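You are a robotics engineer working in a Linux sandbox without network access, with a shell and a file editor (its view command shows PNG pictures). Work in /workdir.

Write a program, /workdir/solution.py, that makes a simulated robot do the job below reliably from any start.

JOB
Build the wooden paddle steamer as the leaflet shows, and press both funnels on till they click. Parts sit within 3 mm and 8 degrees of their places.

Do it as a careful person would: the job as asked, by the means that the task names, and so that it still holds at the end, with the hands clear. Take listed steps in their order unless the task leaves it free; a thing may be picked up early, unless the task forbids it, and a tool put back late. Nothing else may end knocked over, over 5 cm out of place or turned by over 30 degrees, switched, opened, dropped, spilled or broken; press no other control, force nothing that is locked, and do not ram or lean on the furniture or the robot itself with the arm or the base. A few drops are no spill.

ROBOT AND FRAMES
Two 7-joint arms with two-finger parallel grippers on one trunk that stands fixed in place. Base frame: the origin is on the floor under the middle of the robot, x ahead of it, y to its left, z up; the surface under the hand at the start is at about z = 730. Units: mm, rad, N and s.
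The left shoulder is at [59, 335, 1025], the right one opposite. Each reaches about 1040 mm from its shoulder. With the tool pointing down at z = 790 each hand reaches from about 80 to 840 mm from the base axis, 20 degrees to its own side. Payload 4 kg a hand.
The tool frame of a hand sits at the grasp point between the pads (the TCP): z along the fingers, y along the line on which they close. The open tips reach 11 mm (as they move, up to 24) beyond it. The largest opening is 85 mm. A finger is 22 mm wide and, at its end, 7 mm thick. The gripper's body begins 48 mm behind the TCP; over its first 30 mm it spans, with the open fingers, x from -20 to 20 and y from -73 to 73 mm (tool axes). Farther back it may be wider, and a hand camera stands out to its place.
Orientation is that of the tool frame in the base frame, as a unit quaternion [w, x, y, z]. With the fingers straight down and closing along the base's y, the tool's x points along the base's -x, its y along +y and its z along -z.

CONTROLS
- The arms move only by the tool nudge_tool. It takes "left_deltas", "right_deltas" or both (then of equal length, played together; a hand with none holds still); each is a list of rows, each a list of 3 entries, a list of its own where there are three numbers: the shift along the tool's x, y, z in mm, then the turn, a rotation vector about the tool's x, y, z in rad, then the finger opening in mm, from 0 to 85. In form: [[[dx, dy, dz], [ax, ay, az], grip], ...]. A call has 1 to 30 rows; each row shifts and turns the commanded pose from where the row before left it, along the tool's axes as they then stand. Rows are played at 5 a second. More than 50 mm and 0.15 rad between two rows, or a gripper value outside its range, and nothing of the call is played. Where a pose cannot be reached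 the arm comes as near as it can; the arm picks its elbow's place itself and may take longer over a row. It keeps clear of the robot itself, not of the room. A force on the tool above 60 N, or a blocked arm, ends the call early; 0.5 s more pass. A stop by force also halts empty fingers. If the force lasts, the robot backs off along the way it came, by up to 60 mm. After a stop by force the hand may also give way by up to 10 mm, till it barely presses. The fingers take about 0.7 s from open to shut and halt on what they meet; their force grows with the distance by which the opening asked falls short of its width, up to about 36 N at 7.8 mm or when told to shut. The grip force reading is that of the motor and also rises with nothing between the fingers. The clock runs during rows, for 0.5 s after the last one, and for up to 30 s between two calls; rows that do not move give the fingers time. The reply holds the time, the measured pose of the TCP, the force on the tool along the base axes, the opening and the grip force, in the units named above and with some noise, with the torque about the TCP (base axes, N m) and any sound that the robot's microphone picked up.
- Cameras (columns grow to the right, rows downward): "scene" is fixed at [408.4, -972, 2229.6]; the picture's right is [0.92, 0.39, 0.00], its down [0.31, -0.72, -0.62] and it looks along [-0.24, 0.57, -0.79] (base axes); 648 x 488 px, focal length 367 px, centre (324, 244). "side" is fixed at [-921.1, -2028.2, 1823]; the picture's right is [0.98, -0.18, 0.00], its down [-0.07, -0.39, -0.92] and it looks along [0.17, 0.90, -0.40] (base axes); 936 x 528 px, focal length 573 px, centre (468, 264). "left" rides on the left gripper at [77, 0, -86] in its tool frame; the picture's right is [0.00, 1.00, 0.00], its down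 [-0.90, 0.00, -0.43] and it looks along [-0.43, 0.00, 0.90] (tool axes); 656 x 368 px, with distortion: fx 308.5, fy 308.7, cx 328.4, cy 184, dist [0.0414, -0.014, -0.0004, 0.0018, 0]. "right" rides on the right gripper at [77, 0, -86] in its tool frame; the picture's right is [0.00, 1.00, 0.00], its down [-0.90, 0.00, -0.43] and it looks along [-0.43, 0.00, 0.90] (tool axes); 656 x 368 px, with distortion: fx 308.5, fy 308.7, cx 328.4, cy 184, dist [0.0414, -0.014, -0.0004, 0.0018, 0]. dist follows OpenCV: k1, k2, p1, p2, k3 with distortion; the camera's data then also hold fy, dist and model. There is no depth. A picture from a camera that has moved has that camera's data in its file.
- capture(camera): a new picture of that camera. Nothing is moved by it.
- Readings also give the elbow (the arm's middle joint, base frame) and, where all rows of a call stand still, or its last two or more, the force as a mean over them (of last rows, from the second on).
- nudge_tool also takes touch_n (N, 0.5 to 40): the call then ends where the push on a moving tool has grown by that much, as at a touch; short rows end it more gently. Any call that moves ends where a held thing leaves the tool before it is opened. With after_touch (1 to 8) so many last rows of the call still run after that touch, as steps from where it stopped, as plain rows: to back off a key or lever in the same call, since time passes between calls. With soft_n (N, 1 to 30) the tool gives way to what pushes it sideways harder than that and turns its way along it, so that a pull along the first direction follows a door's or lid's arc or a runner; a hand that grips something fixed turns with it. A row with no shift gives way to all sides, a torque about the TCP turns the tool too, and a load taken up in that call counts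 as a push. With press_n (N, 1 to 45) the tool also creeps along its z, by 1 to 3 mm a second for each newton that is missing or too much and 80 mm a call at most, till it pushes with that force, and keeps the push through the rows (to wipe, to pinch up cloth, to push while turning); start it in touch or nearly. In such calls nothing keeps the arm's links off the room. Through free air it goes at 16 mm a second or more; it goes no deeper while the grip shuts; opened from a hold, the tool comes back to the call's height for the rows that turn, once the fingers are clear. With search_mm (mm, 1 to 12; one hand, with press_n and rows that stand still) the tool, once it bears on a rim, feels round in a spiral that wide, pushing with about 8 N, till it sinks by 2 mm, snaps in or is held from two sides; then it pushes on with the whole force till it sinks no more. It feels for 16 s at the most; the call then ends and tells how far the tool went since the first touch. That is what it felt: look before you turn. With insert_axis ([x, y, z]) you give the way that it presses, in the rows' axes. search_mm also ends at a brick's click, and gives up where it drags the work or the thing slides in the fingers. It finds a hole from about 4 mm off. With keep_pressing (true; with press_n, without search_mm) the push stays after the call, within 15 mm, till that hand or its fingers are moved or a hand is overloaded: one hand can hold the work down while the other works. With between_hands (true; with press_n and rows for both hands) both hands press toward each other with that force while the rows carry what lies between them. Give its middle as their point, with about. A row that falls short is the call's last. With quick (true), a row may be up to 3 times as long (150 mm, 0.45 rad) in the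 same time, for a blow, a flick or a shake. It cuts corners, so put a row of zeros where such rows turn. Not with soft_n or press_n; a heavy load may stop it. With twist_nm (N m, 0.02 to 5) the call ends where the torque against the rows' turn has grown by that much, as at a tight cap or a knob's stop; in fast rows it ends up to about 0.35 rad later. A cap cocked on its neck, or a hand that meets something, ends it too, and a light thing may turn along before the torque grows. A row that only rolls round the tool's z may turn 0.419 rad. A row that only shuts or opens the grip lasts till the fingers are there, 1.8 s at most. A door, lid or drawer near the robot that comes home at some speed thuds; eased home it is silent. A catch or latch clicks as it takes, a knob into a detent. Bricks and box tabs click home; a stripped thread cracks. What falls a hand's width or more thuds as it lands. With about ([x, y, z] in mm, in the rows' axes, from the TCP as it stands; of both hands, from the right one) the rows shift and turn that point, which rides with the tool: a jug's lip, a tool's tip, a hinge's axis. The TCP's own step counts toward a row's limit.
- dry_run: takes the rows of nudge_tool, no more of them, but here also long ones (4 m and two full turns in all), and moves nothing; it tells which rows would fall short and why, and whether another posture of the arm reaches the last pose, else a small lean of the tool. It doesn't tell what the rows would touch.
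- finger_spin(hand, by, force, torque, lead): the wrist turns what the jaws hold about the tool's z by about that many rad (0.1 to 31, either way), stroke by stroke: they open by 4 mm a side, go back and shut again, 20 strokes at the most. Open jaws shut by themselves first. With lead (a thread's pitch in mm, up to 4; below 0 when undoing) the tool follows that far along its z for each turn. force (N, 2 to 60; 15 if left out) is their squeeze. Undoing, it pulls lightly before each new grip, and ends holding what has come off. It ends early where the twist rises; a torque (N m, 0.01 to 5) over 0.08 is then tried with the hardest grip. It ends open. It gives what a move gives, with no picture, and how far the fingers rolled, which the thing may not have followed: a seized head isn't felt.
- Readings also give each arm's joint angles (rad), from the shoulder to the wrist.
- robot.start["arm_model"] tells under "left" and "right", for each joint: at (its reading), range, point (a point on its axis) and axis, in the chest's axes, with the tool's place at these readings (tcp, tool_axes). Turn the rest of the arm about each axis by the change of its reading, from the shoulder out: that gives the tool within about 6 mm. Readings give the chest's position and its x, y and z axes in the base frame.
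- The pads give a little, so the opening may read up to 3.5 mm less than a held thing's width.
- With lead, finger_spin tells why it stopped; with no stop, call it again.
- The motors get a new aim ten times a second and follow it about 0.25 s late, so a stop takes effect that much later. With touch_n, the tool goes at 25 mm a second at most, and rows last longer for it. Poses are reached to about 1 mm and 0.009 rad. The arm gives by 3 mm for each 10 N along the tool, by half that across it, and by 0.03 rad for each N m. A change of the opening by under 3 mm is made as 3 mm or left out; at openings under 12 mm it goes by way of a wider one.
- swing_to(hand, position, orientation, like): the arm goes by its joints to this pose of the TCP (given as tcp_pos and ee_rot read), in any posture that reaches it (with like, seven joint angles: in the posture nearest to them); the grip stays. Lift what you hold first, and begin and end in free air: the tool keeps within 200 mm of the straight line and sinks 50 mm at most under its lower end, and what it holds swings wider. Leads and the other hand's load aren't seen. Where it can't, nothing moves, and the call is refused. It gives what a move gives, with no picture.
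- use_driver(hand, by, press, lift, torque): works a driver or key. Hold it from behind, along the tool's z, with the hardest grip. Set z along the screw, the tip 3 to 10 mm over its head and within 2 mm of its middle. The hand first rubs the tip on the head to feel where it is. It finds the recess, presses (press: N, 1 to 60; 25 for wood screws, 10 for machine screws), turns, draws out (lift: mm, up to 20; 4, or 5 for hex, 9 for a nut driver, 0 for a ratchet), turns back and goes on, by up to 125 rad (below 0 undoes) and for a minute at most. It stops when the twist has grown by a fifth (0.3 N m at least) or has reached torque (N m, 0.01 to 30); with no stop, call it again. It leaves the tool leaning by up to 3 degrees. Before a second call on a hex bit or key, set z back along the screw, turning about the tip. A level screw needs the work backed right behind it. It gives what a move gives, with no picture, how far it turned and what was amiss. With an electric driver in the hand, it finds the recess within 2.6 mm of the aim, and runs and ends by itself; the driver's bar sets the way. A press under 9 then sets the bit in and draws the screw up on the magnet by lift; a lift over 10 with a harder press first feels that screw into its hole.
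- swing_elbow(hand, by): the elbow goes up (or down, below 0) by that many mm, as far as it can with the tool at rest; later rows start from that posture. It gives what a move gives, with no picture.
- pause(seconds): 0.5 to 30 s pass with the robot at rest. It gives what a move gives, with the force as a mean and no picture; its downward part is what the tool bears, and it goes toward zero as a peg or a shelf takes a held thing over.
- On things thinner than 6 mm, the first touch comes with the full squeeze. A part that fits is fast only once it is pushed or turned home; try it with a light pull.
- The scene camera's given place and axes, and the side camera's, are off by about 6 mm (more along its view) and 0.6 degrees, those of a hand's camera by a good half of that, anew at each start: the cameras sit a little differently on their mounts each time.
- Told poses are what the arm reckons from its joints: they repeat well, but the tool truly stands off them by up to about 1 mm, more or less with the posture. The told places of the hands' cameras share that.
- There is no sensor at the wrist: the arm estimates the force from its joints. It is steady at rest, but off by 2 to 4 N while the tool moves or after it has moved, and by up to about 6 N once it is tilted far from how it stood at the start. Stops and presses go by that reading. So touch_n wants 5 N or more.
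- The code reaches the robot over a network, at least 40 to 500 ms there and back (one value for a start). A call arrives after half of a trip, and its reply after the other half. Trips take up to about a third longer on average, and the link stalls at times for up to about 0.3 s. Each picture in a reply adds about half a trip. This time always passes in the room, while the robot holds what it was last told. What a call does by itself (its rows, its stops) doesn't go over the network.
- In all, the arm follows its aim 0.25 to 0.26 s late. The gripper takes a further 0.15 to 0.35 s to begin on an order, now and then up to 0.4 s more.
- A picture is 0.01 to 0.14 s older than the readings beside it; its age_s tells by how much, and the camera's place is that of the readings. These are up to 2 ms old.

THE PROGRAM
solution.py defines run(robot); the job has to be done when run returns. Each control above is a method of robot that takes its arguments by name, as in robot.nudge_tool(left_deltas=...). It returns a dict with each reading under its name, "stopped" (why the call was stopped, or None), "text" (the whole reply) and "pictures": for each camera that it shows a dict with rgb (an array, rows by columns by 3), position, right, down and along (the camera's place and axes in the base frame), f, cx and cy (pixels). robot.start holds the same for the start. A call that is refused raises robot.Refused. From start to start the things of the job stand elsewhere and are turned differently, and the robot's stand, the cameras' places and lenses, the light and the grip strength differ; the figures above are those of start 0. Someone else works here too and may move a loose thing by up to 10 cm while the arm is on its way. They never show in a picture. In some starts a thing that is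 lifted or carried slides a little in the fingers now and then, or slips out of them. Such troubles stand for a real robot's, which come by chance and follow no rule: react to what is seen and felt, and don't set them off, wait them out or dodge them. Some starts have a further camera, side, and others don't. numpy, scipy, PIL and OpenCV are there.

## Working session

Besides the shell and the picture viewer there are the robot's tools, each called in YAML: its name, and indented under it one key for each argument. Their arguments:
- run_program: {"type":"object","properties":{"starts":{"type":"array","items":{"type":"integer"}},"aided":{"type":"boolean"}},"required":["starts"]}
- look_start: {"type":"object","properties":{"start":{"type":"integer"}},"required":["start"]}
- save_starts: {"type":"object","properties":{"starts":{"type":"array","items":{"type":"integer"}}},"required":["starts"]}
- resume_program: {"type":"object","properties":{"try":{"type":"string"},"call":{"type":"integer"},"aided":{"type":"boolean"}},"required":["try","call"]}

Start 0 reads:
time_s: 0.0
left_tcp_pos: [515.9, 171.9, 1002.4]
left_ee_rot: [0.001, -0.001, 1.0, -0.001]
left_wrist_force: [-0.1, 0.0, -0.1]
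left_moment: [-0.02, -0.02, 0.01]
left_grip_width: 85.3
left_grasp_force: 0.1
left_joint angles: [-0.157, 0.581, -0.84, 1.403, 0.433, 1.346, 2.447]
left_elbow: [282.9, 373.1, 1378.9]
right_tcp_pos: [428.7, -166.7, 1079.0]
right_ee_rot: [0.001, 0.0, 1.0, 0.001]
right_wrist_force: [-0.1, -0.1, -0.1]
right_moment: [0.03, 0.0, 0.01]
right_grip_width: 85.3
right_grasp_force: 0.0
right_joint angles: [-0.253, 0.349, -0.946, 1.478, 0.281, 1.457, 2.447]
right_elbow: [192.0, -372.1, 1422.1]
chest position: [0.0, -0.0, 1024.9]
chest axes: [[1.0, 0.0004, 0.0], [-0.0004, 1.0, 0.0], [0.0, 0.0, 1.0]]
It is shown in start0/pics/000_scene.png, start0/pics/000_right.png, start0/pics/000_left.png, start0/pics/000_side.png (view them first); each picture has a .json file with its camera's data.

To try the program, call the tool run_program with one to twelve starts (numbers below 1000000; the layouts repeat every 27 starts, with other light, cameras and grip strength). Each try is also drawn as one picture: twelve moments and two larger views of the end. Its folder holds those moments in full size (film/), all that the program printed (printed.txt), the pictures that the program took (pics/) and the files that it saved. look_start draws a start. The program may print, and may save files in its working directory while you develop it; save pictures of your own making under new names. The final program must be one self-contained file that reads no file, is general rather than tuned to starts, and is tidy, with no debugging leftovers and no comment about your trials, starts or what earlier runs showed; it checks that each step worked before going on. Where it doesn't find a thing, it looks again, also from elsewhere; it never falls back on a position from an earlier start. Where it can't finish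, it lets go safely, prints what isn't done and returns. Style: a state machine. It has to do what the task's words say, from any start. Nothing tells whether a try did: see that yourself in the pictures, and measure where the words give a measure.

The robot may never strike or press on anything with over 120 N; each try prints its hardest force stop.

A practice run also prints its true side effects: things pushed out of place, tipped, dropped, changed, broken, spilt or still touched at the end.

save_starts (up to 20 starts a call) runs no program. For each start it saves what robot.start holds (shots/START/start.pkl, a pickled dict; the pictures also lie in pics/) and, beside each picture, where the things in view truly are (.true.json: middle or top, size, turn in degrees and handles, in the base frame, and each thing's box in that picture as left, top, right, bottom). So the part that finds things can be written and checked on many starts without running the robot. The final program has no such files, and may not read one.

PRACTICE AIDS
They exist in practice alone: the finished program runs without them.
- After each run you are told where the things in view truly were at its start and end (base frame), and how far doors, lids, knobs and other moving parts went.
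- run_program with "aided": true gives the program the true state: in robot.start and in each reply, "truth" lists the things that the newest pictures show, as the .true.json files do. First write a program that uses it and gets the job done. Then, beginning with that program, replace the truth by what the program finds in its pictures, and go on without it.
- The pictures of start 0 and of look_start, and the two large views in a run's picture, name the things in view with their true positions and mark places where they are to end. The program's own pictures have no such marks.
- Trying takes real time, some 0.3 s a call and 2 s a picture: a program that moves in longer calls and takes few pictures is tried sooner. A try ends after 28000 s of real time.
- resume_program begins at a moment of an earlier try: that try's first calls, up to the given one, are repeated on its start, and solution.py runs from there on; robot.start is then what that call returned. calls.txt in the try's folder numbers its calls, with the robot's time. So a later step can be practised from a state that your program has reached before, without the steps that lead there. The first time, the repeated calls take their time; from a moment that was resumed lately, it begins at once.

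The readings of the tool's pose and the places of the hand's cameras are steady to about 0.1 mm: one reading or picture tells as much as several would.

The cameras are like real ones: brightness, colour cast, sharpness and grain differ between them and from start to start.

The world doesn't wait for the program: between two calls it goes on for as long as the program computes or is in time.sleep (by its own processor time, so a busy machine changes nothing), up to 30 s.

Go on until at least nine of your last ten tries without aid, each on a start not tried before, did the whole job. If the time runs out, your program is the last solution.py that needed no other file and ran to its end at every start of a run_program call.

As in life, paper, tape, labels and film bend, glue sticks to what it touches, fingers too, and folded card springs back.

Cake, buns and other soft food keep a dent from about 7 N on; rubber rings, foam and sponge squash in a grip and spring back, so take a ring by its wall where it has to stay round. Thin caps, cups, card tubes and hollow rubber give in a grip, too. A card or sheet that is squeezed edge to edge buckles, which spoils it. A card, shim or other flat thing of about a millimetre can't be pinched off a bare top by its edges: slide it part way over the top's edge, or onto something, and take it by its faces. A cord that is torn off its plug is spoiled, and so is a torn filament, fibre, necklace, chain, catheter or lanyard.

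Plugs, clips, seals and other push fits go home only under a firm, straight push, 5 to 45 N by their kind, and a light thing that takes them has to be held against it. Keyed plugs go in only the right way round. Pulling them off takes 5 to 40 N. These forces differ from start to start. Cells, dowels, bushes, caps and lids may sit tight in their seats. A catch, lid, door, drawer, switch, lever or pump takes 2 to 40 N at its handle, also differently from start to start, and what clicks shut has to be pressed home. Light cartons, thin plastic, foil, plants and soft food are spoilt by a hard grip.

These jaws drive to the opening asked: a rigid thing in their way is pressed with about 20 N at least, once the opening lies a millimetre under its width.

```bash
cd /workdir; ls -laR . | head -50; cat start0/pics/*.json; nproc; free -g; python3 -c "import cv2, scipy, numpy; print(cv2.__version__, scipy.__version__, numpy.__version__)"
```

```text
.:
total 16
drwxr-xr-x  4 agent agent 4096 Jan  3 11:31 .
drwxr-xr-x 22 root  root  4096 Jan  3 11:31 ..
drwxr-xr-x  2 agent agent 4096 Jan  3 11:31 pics
drwxr-xr-x  3 agent agent 4096 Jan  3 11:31 start0

./pics:
total 8
drwxr-xr-x 2 agent agent 4096 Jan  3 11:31 .
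drwxr-xr-x 4 agent agent 4096 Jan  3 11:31 ..

./start0:
total 12
drwxr-xr-x 3 agent agent 4096 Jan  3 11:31 .
drwxr-xr-x 4 agent agent 4096 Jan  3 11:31 ..
drwxr-xr-x 2 agent agent 4096 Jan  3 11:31 pics

./start0/pics:
total 2052
drwxr-xr-x 2 agent agent   4096 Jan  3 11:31 .
drwxr-xr-x 3 agent agent   4096 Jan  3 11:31 ..
-rw-r--r-- 1 agent agent    270 Jan  1  1970 000_left.json
-rw-r--r-- 1 agent agent 369080 Jan  1  1970 000_left.png
-rw-r--r-- 1 agent agent    272 Jan  1  1970 000_right.json
-rw-r--r-- 1 agent agent 369214 Jan  1  1970 000_right.png
-rw-r--r-- 1 agent agent    193 Jan  1  1970 000_scene.json
-rw-r--r-- 1 agent agent 532503 Jan  1  1970 000_scene.png
-rw-r--r-- 1 agent agent    199 Jan  1  1970 000_side.json
-rw-r--r-- 1 agent agent 794570 Jan  1  1970 000_side.png
{"position": [438.1, 171.3, 1088.9], "right": [-0.0007, 1.0, 0.0007], "down": [0.9017, 0.0004, 0.4324], "along": [0.4324, 0.001, -0.9017], "f": 308.5, "cx": 328.4, "cy": 184.0, "fy": 308.7, "dist": [0.0414, -0.014, -0.0004, 0.0018, 0], "model": "radial", "age_s": 0.135}{"position": [351.2, -166.4, 1165.8], "right": [0.0001, 1.0, 0.0031], "down": [0.9021, -0.0014, 0.4317], "along": [0.4317, 0.0028, -0.9021], "f": 308.5, "cx": 328.4, "cy": 184.0, "fy": 308.7, "dist": [0.0414, -0.014, -0.0004, 0.0018, 0], "model": "radial", "age_s": 0.126}{"position": [408.4, -972.0, 2229.6], "right": [0.92, 0.392, 0.0], "down": [0.3087, -0.7246, -0.6162], "along": [-0.2415, 0.5669, -0.7876], "f": 366.9, "cx": 324.0, "cy": 244.0, "age_s": 0.123}{"position": [-921.1, -2028.2, 1823.0], "right": [0.9835, -0.1806, 0.0], "down": [-0.0721, -0.3927, -0.9168], "along": [0.1656, 0.9018, -0.3992], "f": 573.4, "cx": 468.0, "cy": 264.0, "age_s": 0.131}2
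               total        used        free      shared  buff/cache   available
Mem:               3           0           3           0           0           3
Swap:              0           0           0
4.12.0 1.16.1 2.3.5
```

View /workdir/start0/pics/000_scene.png

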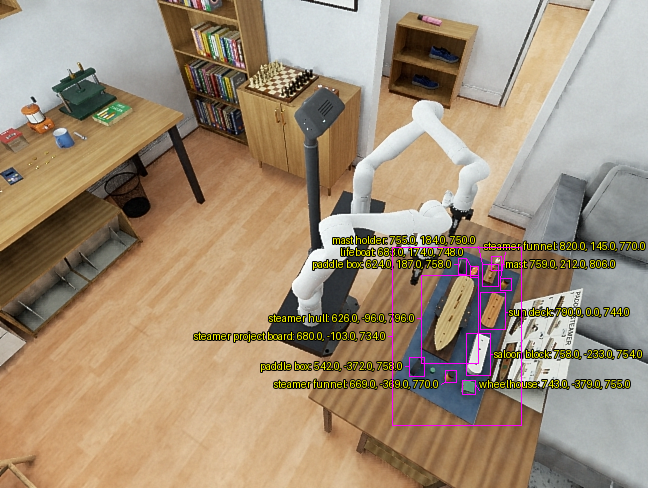

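View /workdir/start0/pics/000_right.png

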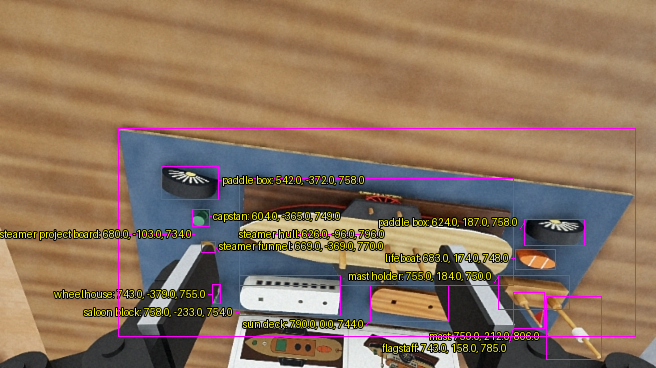

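View /workdir/start0/pics/000_left.png

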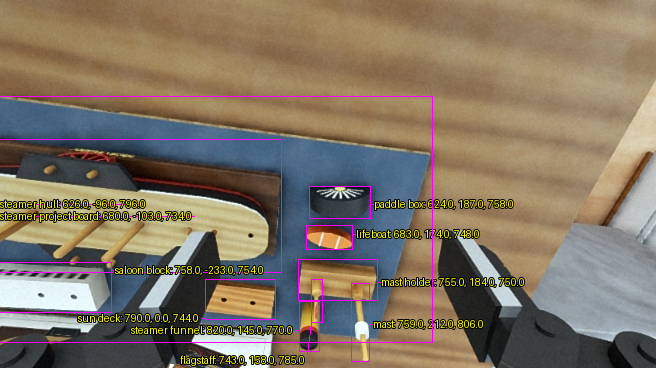

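View /workdir/start0/pics/000_side.png

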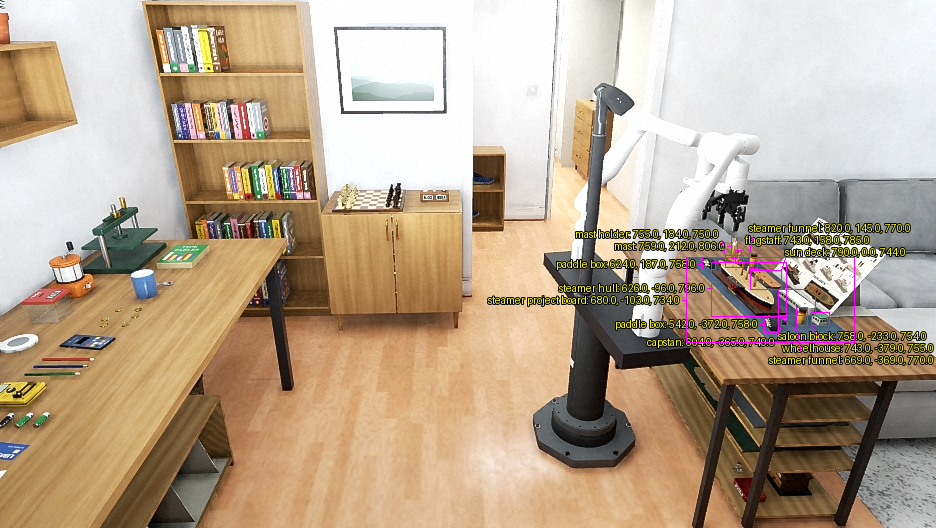

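save_starts:
  starts: [0,1,2,3,4,5,6,7,8,9,10,11,12,13]

```text
shots/0: start.pkl, pics/000_scene.true.json, pics/000_right.true.json, pics/000_left.true.json, pics/000_side.true.json
shots/1: start.pkl, pics/000_scene.true.json, pics/000_right.true.json, pics/000_left.true.json, pics/000_side.true.json
shots/2: start.pkl, pics/000_scene.true.json, pics/000_right.true.json, pics/000_left.true.json, pics/000_side.true.json
shots/3: start.pkl, pics/000_scene.true.json, pics/000_right.true.json, pics/000_left.true.json, pics/000_side.true.json
shots/4: start.pkl, pics/000_scene.true.json, pics/000_right.true.json, pics/000_left.true.json, pics/000_side.true.json
shots/5: start.pkl, pics/000_scene.true.json, pics/000_right.true.json, pics/000_left.true.json, pics/000_side.true.json
shots/6: start.pkl, pics/000_scene.true.json, pics/000_right.true.json, pics/000_left.true.json, pics/000_side.true.json
shots/7: start.pkl, pics/000_scene.true.json, pics/000_right.true.json, pics/000_left.true.json, pics/000_side.true.json
shots/8: start.pkl, pics/000_scene.true.json, pics/000_right.true.json, pics/000_left.true.json, pics/000_side.true.json
shots/9: start.pkl, pics/000_scene.true.json, pics/000_right.true.json, pics/000_left.true.json, pics/000_side.true.json
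shots/10: start.pkl, pics/000_scene.true.json, pics/000_right.true.json, pics/000_left.true.json, pics/000_side.true.json
shots/11: start.pkl, pics/000_scene.true.json, pics/000_right.true.json, pics/000_left.true.json, pics/000_side.true.json
shots/12: start.pkl, pics/000_scene.true.json, pics/000_right.true.json, pics/000_left.true.json, pics/000_side.true.json
shots/13: start.pkl, pics/000_scene.true.json, pics/000_right.true.json, pics/000_left.true.json, pics/000_side.true.json
```

look_start:
  start: 1

```text
time_s: 0.0
left_tcp_pos: [502.6, 206.2, 1023.6]
left_ee_rot: [0.0, 0.0, 1.0, 0.0]
left_wrist_force: [0.0, 0.0, 0.0]
left_moment: [-0.01, 0.0, 0.0]
left_grip_width: 85.0
left_grasp_force: 0.1
left_joint angles: [-0.182, 0.473, -0.714, 1.436, 0.311, 1.346, 2.595]
left_elbow: [243.1, 371.0, 1401.0]
right_tcp_pos: [441.5, -128.8, 1065.5]
right_ee_rot: [0.0, 0.0, 1.0, 0.0]
right_wrist_force: [0.1, 0.0, 0.1]
right_moment: [0.0, 0.01, 0.0]
right_grip_width: 85.0
right_grasp_force: 0.1
right_joint angles: [0.003, 0.372, -0.705, 1.428, 0.241, 1.429, 2.433]
right_elbow: [209.0, -336.0, 1418.1]
chest position: [0.1, -0.1, 1024.6]
chest axes: [[1.0, 0.0005, 0.0], [-0.0005, 1.0, 0.0], [0.0, 0.0, 1.0]]
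pictures: runs/002_start1/pics/000_scene.png, runs/002_start1/pics/000_right.png, runs/002_start1/pics/000_left.png, runs/002_start1/pics/000_side.png
```

```bash
cd /workdir; ls -R shots/0 runs; cat shots/0/pics/000_scene.true.json; echo; cat shots/0/pics/000_right.true.json; python3 -c "
import pickle
s=pickle.load(open('shots/0/start.pkl','rb'))
for k,v in s.items():
    if k!='pictures': print(k,v)
for k,v in s['pictures'].items(): print(k,{a:(b if a!='rgb' else b.shape) for a,b in v.items()})
"
```

```text
runs:
002_start1

runs/002_start1:
pics

runs/002_start1/pics:
000_left.json
000_left.png
000_right.json
000_right.png
000_scene.json
000_scene.png
000_side.json
000_side.png

shots/0:
pics
start.pkl

shots/0/pics:
000_left.json
000_left.png
000_left.true.json
000_right.json
000_right.png
000_right.true.json
000_scene.json
000_scene.png
000_scene.true.json
000_side.json
000_side.png
000_side.true.json
{"time_s": 0.0, "things": [{"name": "steamer hull", "centre": [626.0, -96.0, 796.0], "size": [410.0, 140.0, 114.0], "yaw": -98.0, "tilt": 0, "foot_top_z": [739.0, 853.0], "box": [421, 275, 478, 363]}, {"name": "saloon block", "centre": [758.0, -233.0, 754.0], "size": [170.0, 50.0, 30.0], "yaw": -95.0, "tilt": 0, "foot_top_z": [739.0, 769.0], "box": [466, 333, 490, 375]}, {"name": "sun deck", "centre": [790.0, 0.0, 744.0], "size": [182.0, 56.0, 10.0], "yaw": -100.0, "tilt": 0, "foot_top_z": [739.0, 749.0], "box": [480, 292, 505, 329]}, {"name": "wheelhouse", "centre": [743.0, -379.0, 755.0], "size": [40.0, 40.0, 32.0], "yaw": -86.0, "tilt": 0, "foot_top_z": [739.0, 771.0], "box": [462, 380, 475, 394]}, {"name": "paddle box", "centre": [624.0, 187.0, 758.0], "size": [76.0, 22.0, 38.0], "yaw": -90.0, "tilt": 0, "foot_top_z": [739.0, 777.0], "box": [458, 258, 466, 274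]}, {"name": "paddle box", "centre": [542.0, -372.0, 758.0], "size": [76.0, 22.0, 38.0], "yaw": -108.0, "tilt": 0, "foot_top_z": [739.0, 777.0], "box": [409, 357, 424, 376]}, {"name": "lifeboat", "centre": [683.0, 174.0, 748.0], "size": [62.0, 24.0, 18.0], "yaw": -104.0, "tilt": 0, "foot_top_z": [739.0, 757.0], "box": [470, 266, 478, 277]}, {"name": "capstan", "centre": [604.0, -365.0, 749.0], "size": [18.0, 18.0, 21.0], "yaw": -98.0, "tilt": 0, "foot_top_z": [739.0, 760.0]}, {"name": "mast", "centre": [759.0, 212.0, 806.0], "size": [16.0, 16.0, 119.0], "yaw": -98.0, "tilt": 0, "foot_top_z": [747.0, 866.0], "box": [491, 256, 501, 270]}, {"name": "flagstaff", "centre": [743.0, 158.0, 785.0], "size": [31.0, 14.0, 76.0], "yaw": -8.0, "tilt": 0, "foot_top_z": [747.0, 823.0]}, {"name": "steamer funnel", "centre": [820.0, 145.0, 770.0], "size": [26.0, 26.0, 62.0], "yaw": -98.0, "tilt": 0, "foot_top_z": [739.0, 801.0], "box": [500, 278, 511, 290]}, {"name": "steamer funnel", "centre": [669.0, -369.0, 770.0], "size": [26.0, 26.0, 62.0], "yaw": -98.0, "tilt": 0, "foot_top_z": [739.0, 801.0], "box": [445, 370, 456, 382]}, {"name": "mast holder", "centre": [755.0, 184.0, 750.0], "size": [104.0, 42.0, 22.0], "yaw": -98.0, "tilt": 0, "foot_top_z": [739.0, 761.0], "box": [482, 264, 498, 286]}, {"name": "steamer project board", "centre": [680.0, -103.0, 734.0], "size": [760.0, 325.0, 9.0], "yaw": -98.0, "tilt": 0, "foot_top_z": [730.0, 739.0], "box": [392, 247, 521, 425]}]}
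{"time_s": 0.0, "things": [{"name": "steamer hull", "centre": [626.0, -96.0, 796.0], "size": [410.0, 140.0, 114.0], "yaw": -98.0, "tilt": 0, "foot_top_z": [739.0, 853.0], "box": [239, 178, 513, 285]}, {"name": "saloon block", "centre": [758.0, -233.0, 754.0], "size": [170.0, 50.0, 30.0], "yaw": -95.0, "tilt": 0, "foot_top_z": [739.0, 769.0], "box": [239, 275, 340, 315]}, {"name": "sun deck", "centre": [790.0, 0.0, 744.0], "size": [182.0, 56.0, 10.0], "yaw": -100.0, "tilt": 0, "foot_top_z": [739.0, 749.0], "box": [370, 285, 448, 321]}, {"name": "wheelhouse", "centre": [743.0, -379.0, 755.0], "size": [40.0, 40.0, 32.0], "yaw": -86.0, "tilt": 0, "foot_top_z": [739.0, 771.0], "box": [212, 284, 220, 303]}, {"name": "paddle box", "centre": [624.0, 187.0, 758.0], "size": [76.0, 22.0, 38.0], "yaw": -90.0, "tilt": 0, "foot_top_z": [739.0, 777.0], "box": [524, 219, 584, 245]}, {"name": "paddle box", "centre": [542.0, -372.0, 758.0], "size": [76.0, 22.0, 38.0], "yaw": -108.0, "tilt": 0, "foot_top_z": [739.0, 777.0], "box": [161, 166, 218, 199]}, {"name": "lifeboat", "centre": [683.0, 174.0, 748.0], "size": [62.0, 24.0, 18.0], "yaw": -104.0, "tilt": 0, "foot_top_z": [739.0, 757.0], "box": [515, 249, 555, 269]}, {"name": "capstan", "centre": [604.0, -365.0, 749.0], "size": [18.0, 18.0, 21.0], "yaw": -98.0, "tilt": 0, "foot_top_z": [739.0, 760.0], "box": [192, 209, 209, 226]}, {"name": "mast", "centre": [759.0, 212.0, 806.0], "size": [16.0, 16.0, 119.0], "yaw": -98.0, "tilt": 0, "foot_top_z": [747.0, 866.0], "box": [546, 296, 601, 359]}, {"name": "flagstaff", "centre": [743.0, 158.0, 785.0], "size": [31.0, 14.0, 76.0], "yaw": -8.0, "tilt": 0, "foot_top_z": [747.0, 823.0], "box": [513, 292, 544, 328]}, {"name": "steamer funnel", "centre": [820.0, 145.0, 770.0], "size": [26.0, 26.0, 62.0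], "yaw": -98.0, "tilt": 0, "foot_top_z": [739.0, 801.0]}, {"name": "steamer funnel", "centre": [669.0, -369.0, 770.0], "size": [26.0, 26.0, 62.0], "yaw": -98.0, "tilt": 0, "foot_top_z": [739.0, 801.0], "box": [201, 241, 215, 252]}, {"name": "mast holder", "centre": [755.0, 184.0, 750.0], "size": [104.0, 42.0, 22.0], "yaw": -98.0, "tilt": 0, "foot_top_z": [739.0, 761.0], "box": [498, 275, 569, 309]}, {"name": "steamer project board", "centre": [680.0, -103.0, 734.0], "size": [760.0, 325.0, 9.0], "yaw": -98.0, "tilt": 0, "foot_top_z": [730.0, 739.0], "box": [118, 128, 635, 336]}]}stopped None
text time_s: 0.0
left_tcp_pos: [515.9, 171.9, 1002.4]
left_ee_rot: [0.001, -0.001, 1.0, -0.001]
left_wrist_force: [-0.1, 0.0, -0.1]
left_moment: [-0.02, -0.02, 0.01]
left_grip_width: 85.3
left_grasp_force: 0.1
left_joint angles: [-0.157, 0.581, -0.84, 1.403, 0.433, 1.346, 2.447]
left_elbow: [282.9, 373.1, 1378.9]
right_tcp_pos: [428.7, -166.7, 1079.0]
right_ee_rot: [0.001, 0.0, 1.0, 0.001]
right_wrist_force: [-0.1, -0.1, -0.1]
right_moment: [0.03, 0.0, 0.01]
right_grip_width: 85.3
right_grasp_force: 0.0
right_joint angles: [-0.253, 0.349, -0.946, 1.478, 0.281, 1.457, 2.447]
right_elbow: [192.0, -372.1, 1422.1]
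chest position: [0.0, -0.0, 1024.9]
chest axes: [[1.0, 0.0004, 0.0], [-0.0004, 1.0, 0.0], [0.0, 0.0, 1.0]]
time_s 0.0
left_tcp_pos [515.9, 171.9, 1002.4]
left_ee_rot [0.001, -0.001, 1.0, -0.001]
left_wrist_force [-0.1, 0.0, -0.1]
left_moment [-0.02, -0.02, 0.01]
left_grip_width 85.3
left_grasp_force 0.1
left_joint angles [-0.157, 0.581, -0.84, 1.403, 0.433, 1.346, 2.447]
left_elbow [282.9, 373.1, 1378.9]
right_tcp_pos [428.7, -166.7, 1079.0]
right_ee_rot [0.001, 0.0, 1.0, 0.001]
right_wrist_force [-0.1, -0.1, -0.1]
right_moment [0.03, 0.0, 0.01]
right_grip_width 85.3
right_grasp_force 0.0
right_joint angles [-0.253, 0.349, -0.946, 1.478, 0.281, 1.457, 2.447]
right_elbow [192.0, -372.1, 1422.1]
chest position [0.0, -0.0, 1024.9]
chest axes [[1.0, 0.0004, 0.0], [-0.0004, 1.0, 0.0], [0.0, 0.0, 1.0]]
arm_model {'left': {'at': [-0.1576, 0.58119, -0.83898, 1.40255, 0.43267, 1.3453, 2.44713], 'range': [[-3.05433, 3.05433], [-2.19911, 2.19911], [-3.05433, 3.05433], [0.03491, 2.53073], [-3.05433, 3.05433], [-2.04204, 2.04204], [-3.05433, 3.05433]], 'point': [[60.0, 330.0, -128.4], [59.2, 335.3, 0.0], [172.2, 359.7, 175.8], [283.0, 373.0, 354.3], [436.1, 238.2, 310.7], [515.4, 172.1, 287.2], [515.6, 171.8, 119.8]], 'axis': [[0.0, 0.0, -1.0], [-0.157, 0.9876, 0.0], [0.5422, 0.0862, 0.8359], [0.5092, 0.7576, -0.4084], [0.7498, -0.6235, -0.2217], [0.6395, 0.7688, 0.0006], [0.0019, -0.0009, -1.0]], 'slides': [False, False, False, False, False, False, False], 'tcp': [515.8, 171.7, -22.3], 'tool_axes': [[-1.0, -0.0006, -0.0019], [-0.0006, 1.0, -0.0009], [0.0019, -0.0009, -1.0]]}, 'right': {'at': [-0.2536, 0.34837, -0.94562, 1.47847, 0.28187, 1.45665, 2.4466], 'range': [[-3.05433, 3.05433], [-2.19911, 2.19911], [-3.05433, 3.05433], [0.03491, 2.53073], [-3.05433, 3.05433], [-2.04204, 2.04204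], [-3.05433, 3.05433]], 'point': [[60.0, -330.0, -128.4], [58.7, -335.2, 0.0], [126.6, -359.4, 197.7], [192.3, -372.6, 397.3], [347.6, -235.1, 375.6], [428.4, -167.6, 363.8], [428.4, -167.2, 196.3]], 'axis': [[0.0, 0.0, 1.0], [0.2509, 0.968, 0.0], [-0.3304, 0.0856, -0.94], [-0.591, 0.7577, 0.2768], [-0.7632, -0.6363, 0.1122], [-0.6403, 0.7681, 0.0005], [-0.001, -0.0014, 1.0]], 'slides': [False, False, False, False, False, False, False], 'tcp': [428.5, -167.0, 54.3], 'tool_axes': [[-1.0, 0.0001, -0.001], [0.0001, 1.0, 0.0014], [0.001, 0.0014, -1.0]]}}
scene {'position': array([ 408.4, -972. , 2229.6]), 'right': array([0.92 , 0.392, 0.   ]), 'down': array([ 0.3087, -0.7246, -0.6162]), 'along': array([-0.2415,  0.5669, -0.7876]), 'f': 366.9, 'cx': 324.0, 'cy': 244.0, 'age_s': 0.123, 'rgb': (488, 648, 3)}
right {'position': array([ 351.2, -166.4, 1165.8]), 'right': array([1.0e-04, 1.0e+00, 3.1e-03]), 'down': array([ 0.9021, -0.0014,  0.4317]), 'along': array([ 0.4317,  0.0028, -0.9021]), 'f': 308.5, 'cx': 328.4, 'cy': 184.0, 'fy': 308.7, 'dist': array([ 0.0414, -0.014 , -0.0004,  0.0018,  0.    ]), 'model': 'radial', 'age_s': 0.126, 'rgb': (368, 656, 3)}
left {'position': array([ 438.1,  171.3, 1088.9]), 'right': array([-7.e-04,  1.e+00,  7.e-04]), 'down': array([9.017e-01, 4.000e-04, 4.324e-01]), 'along': array([ 0.4324,  0.001 , -0.9017]), 'f': 308.5, 'cx': 328.4, 'cy': 184.0, 'fy': 308.7, 'dist': array([ 0.0414, -0.014 , -0.0004,  0.0018,  0.    ]), 'model': 'radial', 'age_s': 0.135, 'rgb': (368, 656, 3)}
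side {'position': array([ -921.1, -2028.2,  1823. ]), 'right': array([ 0.9835, -0.1806,  0.    ]), 'down': array([-0.0721, -0.3927, -0.9168]), 'along': array([ 0.1656,  0.9018, -0.3992]), 'f': 573.4, 'cx': 468.0, 'cy': 264.0, 'age_s': 0.131, 'rgb': (528, 936, 3)}
```

View /workdir/runs/002_start1/pics/000_scene.png

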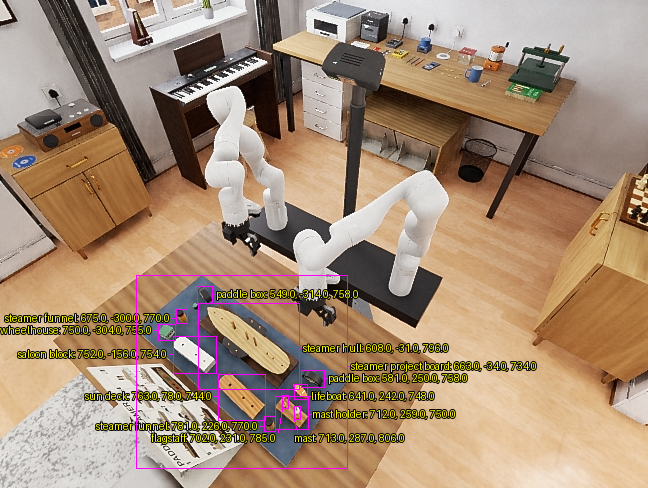

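View /workdir/runs/002_start1/pics/000_right.png

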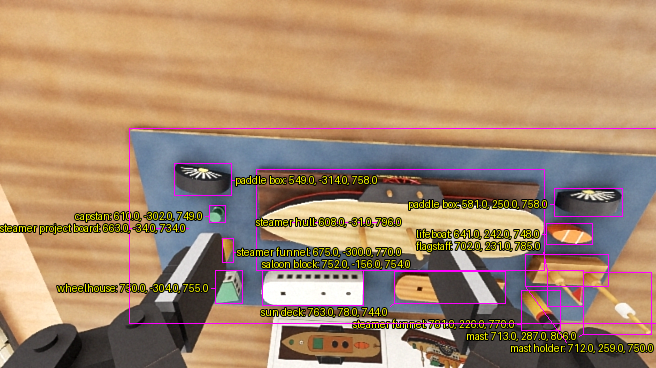

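save_starts:
  starts: [14,15,16,17,18,19,20,21,22,23,24,25,26]

```text
shots/14: start.pkl, pics/000_scene.true.json, pics/000_right.true.json, pics/000_left.true.json, pics/000_side.true.json
shots/15: start.pkl, pics/000_scene.true.json, pics/000_right.true.json, pics/000_left.true.json, pics/000_side.true.json
shots/16: start.pkl, pics/000_scene.true.json, pics/000_right.true.json, pics/000_left.true.json, pics/000_side.true.json
shots/17: start.pkl, pics/000_scene.true.json, pics/000_right.true.json, pics/000_left.true.json, pics/000_side.true.json
shots/18: start.pkl, pics/000_scene.true.json, pics/000_right.true.json, pics/000_left.true.json, pics/000_side.true.json
shots/19: start.pkl, pics/000_scene.true.json, pics/000_right.true.json, pics/000_left.true.json, pics/000_side.true.json
shots/20: start.pkl, pics/000_scene.true.json, pics/000_right.true.json, pics/000_left.true.json, pics/000_side.true.json
shots/21: start.pkl, pics/000_scene.true.json, pics/000_right.true.json, pics/000_left.true.json, pics/000_side.true.json
shots/22: start.pkl, pics/000_scene.true.json, pics/000_right.true.json, pics/000_left.true.json, pics/000_side.true.json
shots/23: start.pkl, pics/000_scene.true.json, pics/000_right.true.json, pics/000_left.true.json, pics/000_side.true.json
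shots/24: start.pkl, pics/000_scene.true.json, pics/000_right.true.json, pics/000_left.true.json, pics/000_side.true.json
shots/25: start.pkl, pics/000_scene.true.json, pics/000_right.true.json, pics/000_left.true.json, pics/000_side.true.json
shots/26: start.pkl, pics/000_scene.true.json, pics/000_right.true.json, pics/000_left.true.json, pics/000_side.true.json
```

```bash
cd /workdir; cat > lay.py <<'E'
import json,glob,numpy as np,pickle,os
for s in range(27):
    if not os.path.exists(f'shots/{s}'): continue
    T={}
    for f in glob.glob(f'shots/{s}/pics/*.true.json'):
        for t in json.load(open(f))['things']:
            T[(t['name'],tuple(t['centre']))]=t
    B=[t for t in T.values() if 'board' in t['name']][0]
    a=np.radians(B['yaw']);R=np.array([[np.cos(a),np.sin(a)],[-np.sin(a),np.cos(a)]])
    st=pickle.load(open(f'shots/{s}/start.pkl','rb'))
    print(s,'board',B['centre'],B['yaw'],B['size'],list(st['pictures']),st['left_tcp_pos'],st['right_tcp_pos'],st['chest position'])
    o=[]
    for k,t in sorted(T.items()):
        if t is B: continue
        p=R@(np.array(t['centre'][:2])-B['centre'][:2])
        o.append(f"{t['name'].replace('steamer ','')[:7]}({p[0]:.0f},{p[1]:.0f},{(t['yaw']-B['yaw']+180)%360-180:.0f})")
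    print('    ',' '.join(o))
E
python3 lay.py
```

```text
0 board [680.0, -103.0, 734.0] -98.0 [760.0, 325.0, 9.0] ['scene', 'right', 'left', 'side'] [515.9, 171.9, 1002.4] [428.7, -166.7, 1079.0] [0.0, -0.0, 1024.9]
     capstan(270,-39,0) flagsta(-267,26,90) lifeboa(-275,-36,-6) mast(-323,34,0) mast ho(-295,34,0) paddle (286,-99,-10) paddle (-279,-96,8) saloon (118,95,3) funnel(265,26,0) funnel(-265,104,0) hull(1,-54,0) sun dec(-117,95,-2) wheelho(265,101,12)
1 board [663.0, -34.0, 734.0] -93.0 [760.0, 325.0, 9.0] ['scene', 'right', 'left', 'side'] [502.6, 206.2, 1023.6] [441.5, -128.8, 1065.5] [0.1, -0.1, 1024.6]
     capstan(270,-39,0) flagsta(-267,25,90) lifeboa(-274,-36,-6) mast(-323,33,0) mast ho(-295,34,0) paddle (286,-99,-10) paddle (-279,-97,8) saloon (117,95,3) funnel(265,26,0) funnel(-266,104,0) hull(-0,-55,0) sun dec(-117,94,-2) wheelho(265,101,12)Traceback (most recent call last):
  File "/workdir/lay.py", line 8, in <module>
    B=[t for t in T.values() if 'board' in t['name']][0]
      ~~~~~~~~~~~~~~~~~~~~~~~~~~~~~~~~~~~~~~~~~~~~~~~^^^
IndexError: list index out of range
```

```bash
cd /workdir; cat > lay.py <<'E'
import json,glob,numpy as np,pickle,os
for s in range(27):
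    if not os.path.exists(f'shots/{s}'): continue
    T={}
    for f in glob.glob(f'shots/{s}/pics/*.true.json'):
        for t in json.load(open(f))['things']:
            T[(t['name'],tuple(t['centre']))]=t
    B=[t for t in T.values() if 'hull' in t['name']][0]
    a=np.radians(B['yaw']);R=np.array([[np.cos(a),np.sin(a)],[-np.sin(a),np.cos(a)]])
    st=pickle.load(open(f'shots/{s}/start.pkl','rb'))
    print(s,'hull',B['centre'],B['yaw'],B['size'],list(st['pictures']),st['left_tcp_pos'],st['right_tcp_pos'],st['chest position'])
    o=[]
    for k,t in sorted(T.items()):
        if t is B: continue
        p=R@(np.array(t['centre'][:2])-B['centre'][:2])
        o.append(f"{t['name'].replace('steamer ','')[:7]}({p[0]:.0f},{p[1]:.0f},{(t['yaw']-B['yaw']+180)%360-180:.0f})")
    print('    ',' '.join(o))
E
python3 lay.py
```

```text
0 hull [626.0, -96.0, 796.0] -98.0 [410.0, 140.0, 114.0] ['scene', 'right', 'left', 'side'] [515.9, 171.9, 1002.4] [428.7, -166.7, 1079.0] [0.0, -0.0, 1024.9]
     capstan(269,16,0) flagsta(-268,81,90) lifeboa(-275,19,-6) mast(-324,89,0) mast ho(-295,89,0) paddle (285,-45,-10) paddle (-280,-41,8) saloon (117,150,3) funnel(264,81,0) funnel(-266,159,0) project(-1,54,0) sun dec(-118,149,-2) wheelho(264,155,12)
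1 hull [608.0, -31.0, 796.0] -93.0 [410.0, 140.0, 114.0] ['scene', 'right', 'left', 'side'] [502.6, 206.2, 1023.6] [441.5, -128.8, 1065.5] [0.1, -0.1, 1024.6]
     capstan(271,16,0) flagsta(-267,80,90) lifeboa(-274,19,-6) mast(-323,88,0) mast ho(-295,89,0) paddle (286,-44,-10) paddle (-279,-42,8) saloon (117,150,3) funnel(265,81,0) funnel(-266,159,0) project(0,55,0) sun dec(-117,149,-2) wheelho(265,156,12)
2 hull [607.0, 81.0, 796.0] -82.0 [410.0, 140.0, 114.0] ['scene', 'right', 'left', 'side'] [483.1, 418.5, 1095.7] [469.5, -571.6, 1047.6] [0.1, -0.1, 1024.6]
     capstan(270,15,0) flagsta(-267,82,90) lifeboa(-275,20,-6) mast(-324,90,0) mast ho(-295,90,0) paddle (-280,-39,8) paddle (284,-46,-10) saloon (118,150,3) funnel(265,79,0) funnel(-265,160,0) sun dec(-117,150,-2) wheelho(265,155,12)
3 hull [616.0, -26.0, 796.0] -93.0 [410.0, 140.0, 114.0] ['scene', 'right', 'left', 'side'] [425.9, 174.9, 1072.5] [441.2, -130.4, 1082.5] [0.1, 0.0, 1024.8]
     capstan(271,16,0) flagsta(-268,80,90) lifeboa(-275,19,-6) mast(-323,88,0) mast ho(-295,89,0) paddle (286,-43,-10) paddle (-279,-42,8) saloon (117,151,3) funnel(265,82,0) funnel(-266,158,0) project(0,55,0) sun dec(-118,149,-2) wheelho(264,157,12)
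4 hull [618.0, 35.0, 796.0] -86.0 [410.0, 140.0, 114.0] ['scene', 'right', 'left', 'side'] [479.3, 256.6, 1074.3] [511.8, -183.3, 995.8] [0.1, -0.0, 1024.9]
     capstan(270,15,0) flagsta(-267,82,90) lifeboa(-275,20,-6) mast(-324,90,0) mast ho(-295,90,0) paddle (-281,-41,8) paddle (285,-45,-10) saloon (118,150,3) funnel(264,80,0) funnel(-265,160,0) project(-0,55,0) sun dec(-118,150,-2) wheelho(264,155,12)
5 hull [614.0, -88.0, 796.0] -100.0 [410.0, 140.0, 114.0] ['scene', 'right', 'left', 'side'] [518.0, 163.7, 1027.5] [413.2, -202.0, 1099.7] [0.1, 0.2, 1024.8]
     capstan(270,17,0) flagsta(-267,81,90) lifeboa(-275,18,-6) mast(-323,88,0) mast ho(-296,89,0) paddle (286,-43,-10) paddle (-280,-41,8) saloon (117,152,3) funnel(265,82,0) funnel(-266,159,0) project(-1,56,0) sun dec(-118,150,-2) wheelho(264,157,12)
6 hull [613.0, 94.0, 796.0] -80.0 [410.0, 140.0, 114.0] ['scene', 'right', 'left', 'side'] [467.2, 417.7, 1046.6] [474.1, -563.3, 1093.5] [0.2, -0.0, 1024.7]
     capstan(270,14,0) flagsta(-268,81,90) lifeboa(-276,20,-6) mast(-323,90,0) mast ho(-296,90,0) paddle (-280,-40,8) paddle (284,-45,-10) saloon (118,150,3) funnel(-265,159,0) funnel(265,80,0) sun dec(-118,150,-2) wheelho(265,154,12)
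7 hull [628.0, -30.0, 796.0] -94.0 [410.0, 140.0, 114.0] ['scene', 'right', 'left', 'side'] [423.7, 178.3, 1080.6] [412.9, -201.2, 1077.9] [-0.1, 0.0, 1024.8]
     capstan(270,16,0) flagsta(-267,81,90) lifeboa(-275,19,-6) mast(-324,89,0) paddle (285,-44,-10) paddle (-280,-41,8) saloon (117,151,3) funnel(264,81,0) funnel(-266,159,0) sun dec(-118,149,-2) wheelho(264,156,12)
8 hull [597.0, -31.0, 796.0] -92.0 [410.0, 140.0, 114.0] ['scene', 'right', 'left', 'side'] [516.3, 303.7, 996.9] [430.3, -162.5, 1069.0] [-0.1, 0.0, 1024.8]
     capstan(271,16,0) flagsta(-267,80,90) lifeboa(-275,18,-6) mast(-323,88,0) mast ho(-295,88,0) paddle (286,-43,-10) paddle (-280,-42,8) saloon (117,151,3) funnel(264,81,0) funnel(-266,158,0) project(0,55,0) sun dec(-118,149,-2) wheelho(264,156,12)
9 hull [614.0, 51.0, 796.0] -86.0 [410.0, 140.0, 114.0] ['scene', 'right', 'left', 'side'] [516.5, 313.6, 1049.7] [449.7, -96.7, 1059.3] [-0.1, -0.1, 1024.8]
     capstan(270,16,0) flagsta(-267,81,90) lifeboa(-275,19,-6) mast(-324,89,0) mast ho(-296,89,0) paddle (-280,-41,8) paddle (286,-44,-10) saloon (118,151,3) funnel(264,81,0) funnel(-266,159,0) project(-0,55,0) sun dec(-118,150,-2) wheelho(265,156,12)
10 hull [623.0, 83.0, 796.0] -81.0 [410.0, 140.0, 114.0] ['scene', 'right', 'left', 'side'] [461.3, 288.5, 1084.6] [530.8, -116.8, 997.7] [0.1, 0.2, 1024.9]
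     capstan(270,17,0) flagsta(-268,81,90) lifeboa(-275,19,-6) mast(-324,89,0) mast ho(-296,89,0) paddle (-280,-41,8) paddle (285,-43,-10) saloon (117,152,3) funnel(-266,159,0) funnel(264,82,0) project(-0,56,0) sun dec(-118,149,-2) wheelho(264,157,12)
11 hull [618.0, 108.0, 796.0] -82.0 [410.0, 140.0, 114.0] ['scene', 'right', 'left', 'side'] [476.4, 335.3, 1029.7] [376.2, -19.4, 1003.9] [0.1, 0.0, 1024.7]
     capstan(270,16,0) flagsta(-267,81,90) lifeboa(-275,19,-6) mast(-323,90,0) mast ho(-295,90,0) paddle (-279,-41,8) paddle (286,-44,-10) saloon (118,151,3) funnel(265,81,0) funnel(-265,159,0) project(-0,56,0) sun dec(-117,150,-2) wheelho(265,156,12)
12 hull [600.0, -19.0, 796.0] -91.0 [410.0, 140.0, 114.0] ['scene', 'right', 'left', 'side'] [412.2, 205.0, 1090.9] [493.1, -230.0, 996.8] [-0.1, -0.1, 1024.7]
     capstan(270,16,0) flagsta(-267,80,90) lifeboa(-275,19,-6) mast(-323,89,0) mast ho(-295,89,0) paddle (285,-45,-10) paddle (-279,-41,8) saloon (117,150,3) funnel(265,81,0) funnel(-265,159,0) project(0,55,0) sun dec(-118,149,-2) wheelho(264,156,12)
13 hull [600.0, 86.0, 796.0] -83.0 [410.0, 140.0, 114.0] ['scene', 'right', 'left', 'side'] [463.8, 284.2, 1047.8] [374.8, -36.8, 1036.9] [-0.0, 0.0, 1024.7]
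     capstan(270,16,0) flagsta(-267,80,90) lifeboa(-275,19,-6) mast(-323,89,0) mast ho(-295,89,0) paddle (-279,-41,8) paddle (286,-43,-10) saloon (117,151,3) funnel(265,81,0) funnel(-266,159,0) project(-0,55,0) sun dec(-118,149,-2) wheelho(265,156,12)
14 hull [596.0, -96.0, 796.0] -98.0 [410.0, 140.0, 114.0] ['scene', 'right', 'left', 'side'] [497.6, 219.1, 1018.7] [478.8, -257.0, 1033.0] [-0.0, 0.1, 1024.8]
     capstan(270,17,0) flagsta(-267,81,90) lifeboa(-275,19,-6) mast(-324,89,0) mast ho(-295,89,0) paddle (286,-43,-10) paddle (-280,-41,8) saloon (117,151,3) funnel(265,82,0) funnel(-266,159,0) project(0,56,0) sun dec(-118,150,-2) wheelho(265,157,12)
15 hull [599.0, 47.0, 796.0] -85.0 [410.0, 140.0, 114.0] ['scene', 'right', 'left', 'side'] [480.8, 253.1, 1061.4] [518.2, -164.9, 1031.2] [0.0, 0.0, 1024.8]
     capstan(270,14,0) flagsta(-266,83,90) lifeboa(-274,22,-6) mast(-322,92,0) mast ho(-294,93,0) paddle (-280,-38,8) paddle (285,-47,-10) saloon (119,149,3) funnel(266,78,0) funnel(-264,163,0) project(1,55,0) sun dec(-115,151,-2) wheelho(266,153,12)
16 hull [615.0, 73.0, 796.0] -82.0 [410.0, 140.0, 114.0] ['scene', 'right', 'left', 'side'] [465.6, 279.4, 1054.6] [374.3, -37.4, 1027.8] [0.0, -0.1, 1024.8]
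     capstan(271,13,0) flagsta(-266,83,90) lifeboa(-275,21,-6) mast(-322,92,0) mast ho(-294,92,0) paddle (-280,-38,8) paddle (285,-47,-10) saloon (119,149,3) funnel(265,78,0) funnel(-264,161,0) project(1,54,0) sun dec(-116,151,-2) wheelho(266,153,12)
17 hull [616.0, 78.0, 796.0] -84.0 [410.0, 140.0, 114.0] ['scene', 'right', 'left', 'side'] [457.4, 364.2, 1029.2] [451.6, -85.8, 1094.0] [-0.0, 0.1, 1024.8]
     capstan(270,15,0) flagsta(-267,82,90) lifeboa(-275,21,-6) mast(-323,91,0) mast ho(-295,91,0) paddle (-281,-39,8) paddle (285,-45,-10) saloon (118,150,3) funnel(265,80,0) funnel(-265,162,0) sun dec(-117,151,-2) wheelho(266,154,12)
18 hull [626.0, 91.0, 796.0] -82.0 [410.0, 140.0, 114.0] ['scene', 'right', 'left', 'side'] [516.8, 445.7, 1036.2] [373.3, -47.5, 1093.7] [0.1, -0.1, 1025.0]
     capstan(271,14,0) flagsta(-266,82,90) lifeboa(-275,20,-6) mast(-323,91,0) mast ho(-294,91,0) paddle (-280,-39,8) paddle (285,-45,-10) saloon (119,150,3) funnel(266,80,0) funnel(-264,161,0) sun dec(-116,151,-2) wheelho(265,155,12)
19 hull [626.0, -98.0, 796.0] -99.0 [410.0, 140.0, 114.0] ['scene', 'right', 'left', 'side'] [507.6, 194.0, 1048.1] [507.2, -197.6, 1012.3] [0.1, -0.0, 1024.8]
     capstan(270,16,0) flagsta(-267,80,90) lifeboa(-275,18,-6) mast(-323,89,0) mast ho(-295,88,0) paddle (285,-43,-10) paddle (-280,-41,8) saloon (118,151,3) funnel(265,81,0) funnel(-266,158,0) project(0,55,0) sun dec(-118,149,-2) wheelho(265,156,12)
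20 hull [634.0, 64.0, 796.0] -85.0 [410.0, 140.0, 114.0] ['scene', 'right', 'left', 'side'] [477.4, 259.4, 1074.3] [439.5, -135.0, 1090.4] [-0.0, 0.1, 1025.0]
     capstan(270,15,0) flagsta(-267,80,90) lifeboa(-274,18,-6) mast(-324,89,0) mast ho(-295,88,0) paddle (-280,-42,8) paddle (285,-44,-10) saloon (118,150,3) funnel(265,81,0) funnel(-265,159,0) project(-0,54,0) sun dec(-117,149,-2) wheelho(265,156,12)
21 hull [609.0, 15.0, 796.0] -89.0 [410.0, 140.0, 114.0] ['scene', 'right', 'left', 'side'] [448.4, 308.2, 1063.7] [443.2, -121.9, 1076.0] [0.1, 0.1, 1024.8]
     capstan(270,16,0) flagsta(-267,81,90) lifeboa(-275,19,-6) mast(-324,89,0) mast ho(-295,89,0) paddle (-280,-41,8) paddle (285,-44,-10) saloon (118,151,3) funnel(265,81,0) funnel(-265,159,0) project(-0,55,0) sun dec(-117,149,-2) wheelho(265,155,12)
22 hull [617.0, -56.0, 796.0] -95.0 [410.0, 140.0, 114.0] ['scene', 'right', 'left', 'side'] [494.8, 225.4, 1047.5] [485.5, -243.9, 1056.1] [0.0, -0.0, 1024.8]
     capstan(270,14,0) flagsta(-267,82,90) lifeboa(-275,21,-6) mast(-323,91,0) mast ho(-295,91,0) paddle (285,-46,-10) paddle (-281,-39,8) saloon (118,150,3) funnel(265,78,0) funnel(-264,161,0) project(0,55,0) sun dec(-117,150,-2) wheelho(266,154,12)
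23 hull [622.0, 67.0, 796.0] -84.0 [410.0, 140.0, 114.0] ['scene', 'right', 'left', 'side'] [428.3, 334.2, 1102.0] [462.2, -583.3, 1084.6] [0.0, -0.1, 1024.6]
     capstan(270,15,0) flagsta(-267,82,90) lifeboa(-274,21,-6) mast(-322,91,0) mast ho(-294,91,0) paddle (-280,-39,8) paddle (285,-45,-10) saloon (118,150,3) funnel(266,80,0) funnel(-265,161,0) sun dec(-116,151,-2) wheelho(266,155,12)
24 hull [617.0, 17.0, 796.0] -89.0 [410.0, 140.0, 114.0] ['scene', 'right', 'left', 'side'] [516.7, 354.2, 1017.0] [436.1, -143.9, 1049.1] [-0.1, 0.1, 1024.8]
     capstan(269,13,0) flagsta(-267,83,90) lifeboa(-276,21,-6) mast(-323,91,0) mast ho(-295,91,0) paddle (-281,-39,8) paddle (284,-47,-10) saloon (119,149,3) funnel(265,78,0) funnel(-264,161,0) project(-0,55,0) sun dec(-116,150,-2) wheelho(266,153,12)
25 hull [609.0, -37.0, 796.0] -95.0 [410.0, 140.0, 114.0] ['scene', 'right', 'left', 'side'] [507.0, 195.0, 998.1] [441.9, -126.8, 1090.9] [-0.0, 0.1, 1025.0]
     capstan(271,17,0) flagsta(-267,80,90) lifeboa(-275,18,-6) mast(-323,88,0) mast ho(-295,89,0) paddle (286,-43,-10) paddle (-279,-42,8) saloon (117,151,3) funnel(265,82,0) funnel(-266,158,0) project(0,55,0) sun dec(-117,149,-2) wheelho(264,157,12)
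26 hull [594.0, -57.0, 796.0] -95.0 [410.0, 140.0, 114.0] ['scene', 'right', 'left', 'side'] [495.6, 224.0, 1000.8] [509.6, -188.8, 1014.6] [0.0, -0.0, 1024.8]
     capstan(270,15,0) flagsta(-267,83,90) lifeboa(-275,21,-6) mast(-323,91,0) mast ho(-295,92,0) paddle (285,-45,-10) paddle (-281,-39,8) saloon (118,150,3) funnel(265,79,0) funnel(-264,162,0) project(0,55,0) sun dec(-117,150,-2) wheelho(266,155,12)
```

```bash
cd /workdir; mkdir -p v; python3 -c "
from PIL import Image
a=Image.open('shots/0/pics/000_scene.png').crop((380,230,600,440)).resize((880,840),Image.LANCZOS)
b=Image.open('shots/0/pics/000_side.png').crop((680,200,900,350)).resize((880,600),Image.LANCZOS)
c=Image.new('RGB',(1760,840));c.paste(a,(0,0));c.paste(b,(880,0));c.save('v/a.png')
"
```

```text
(no output)
```

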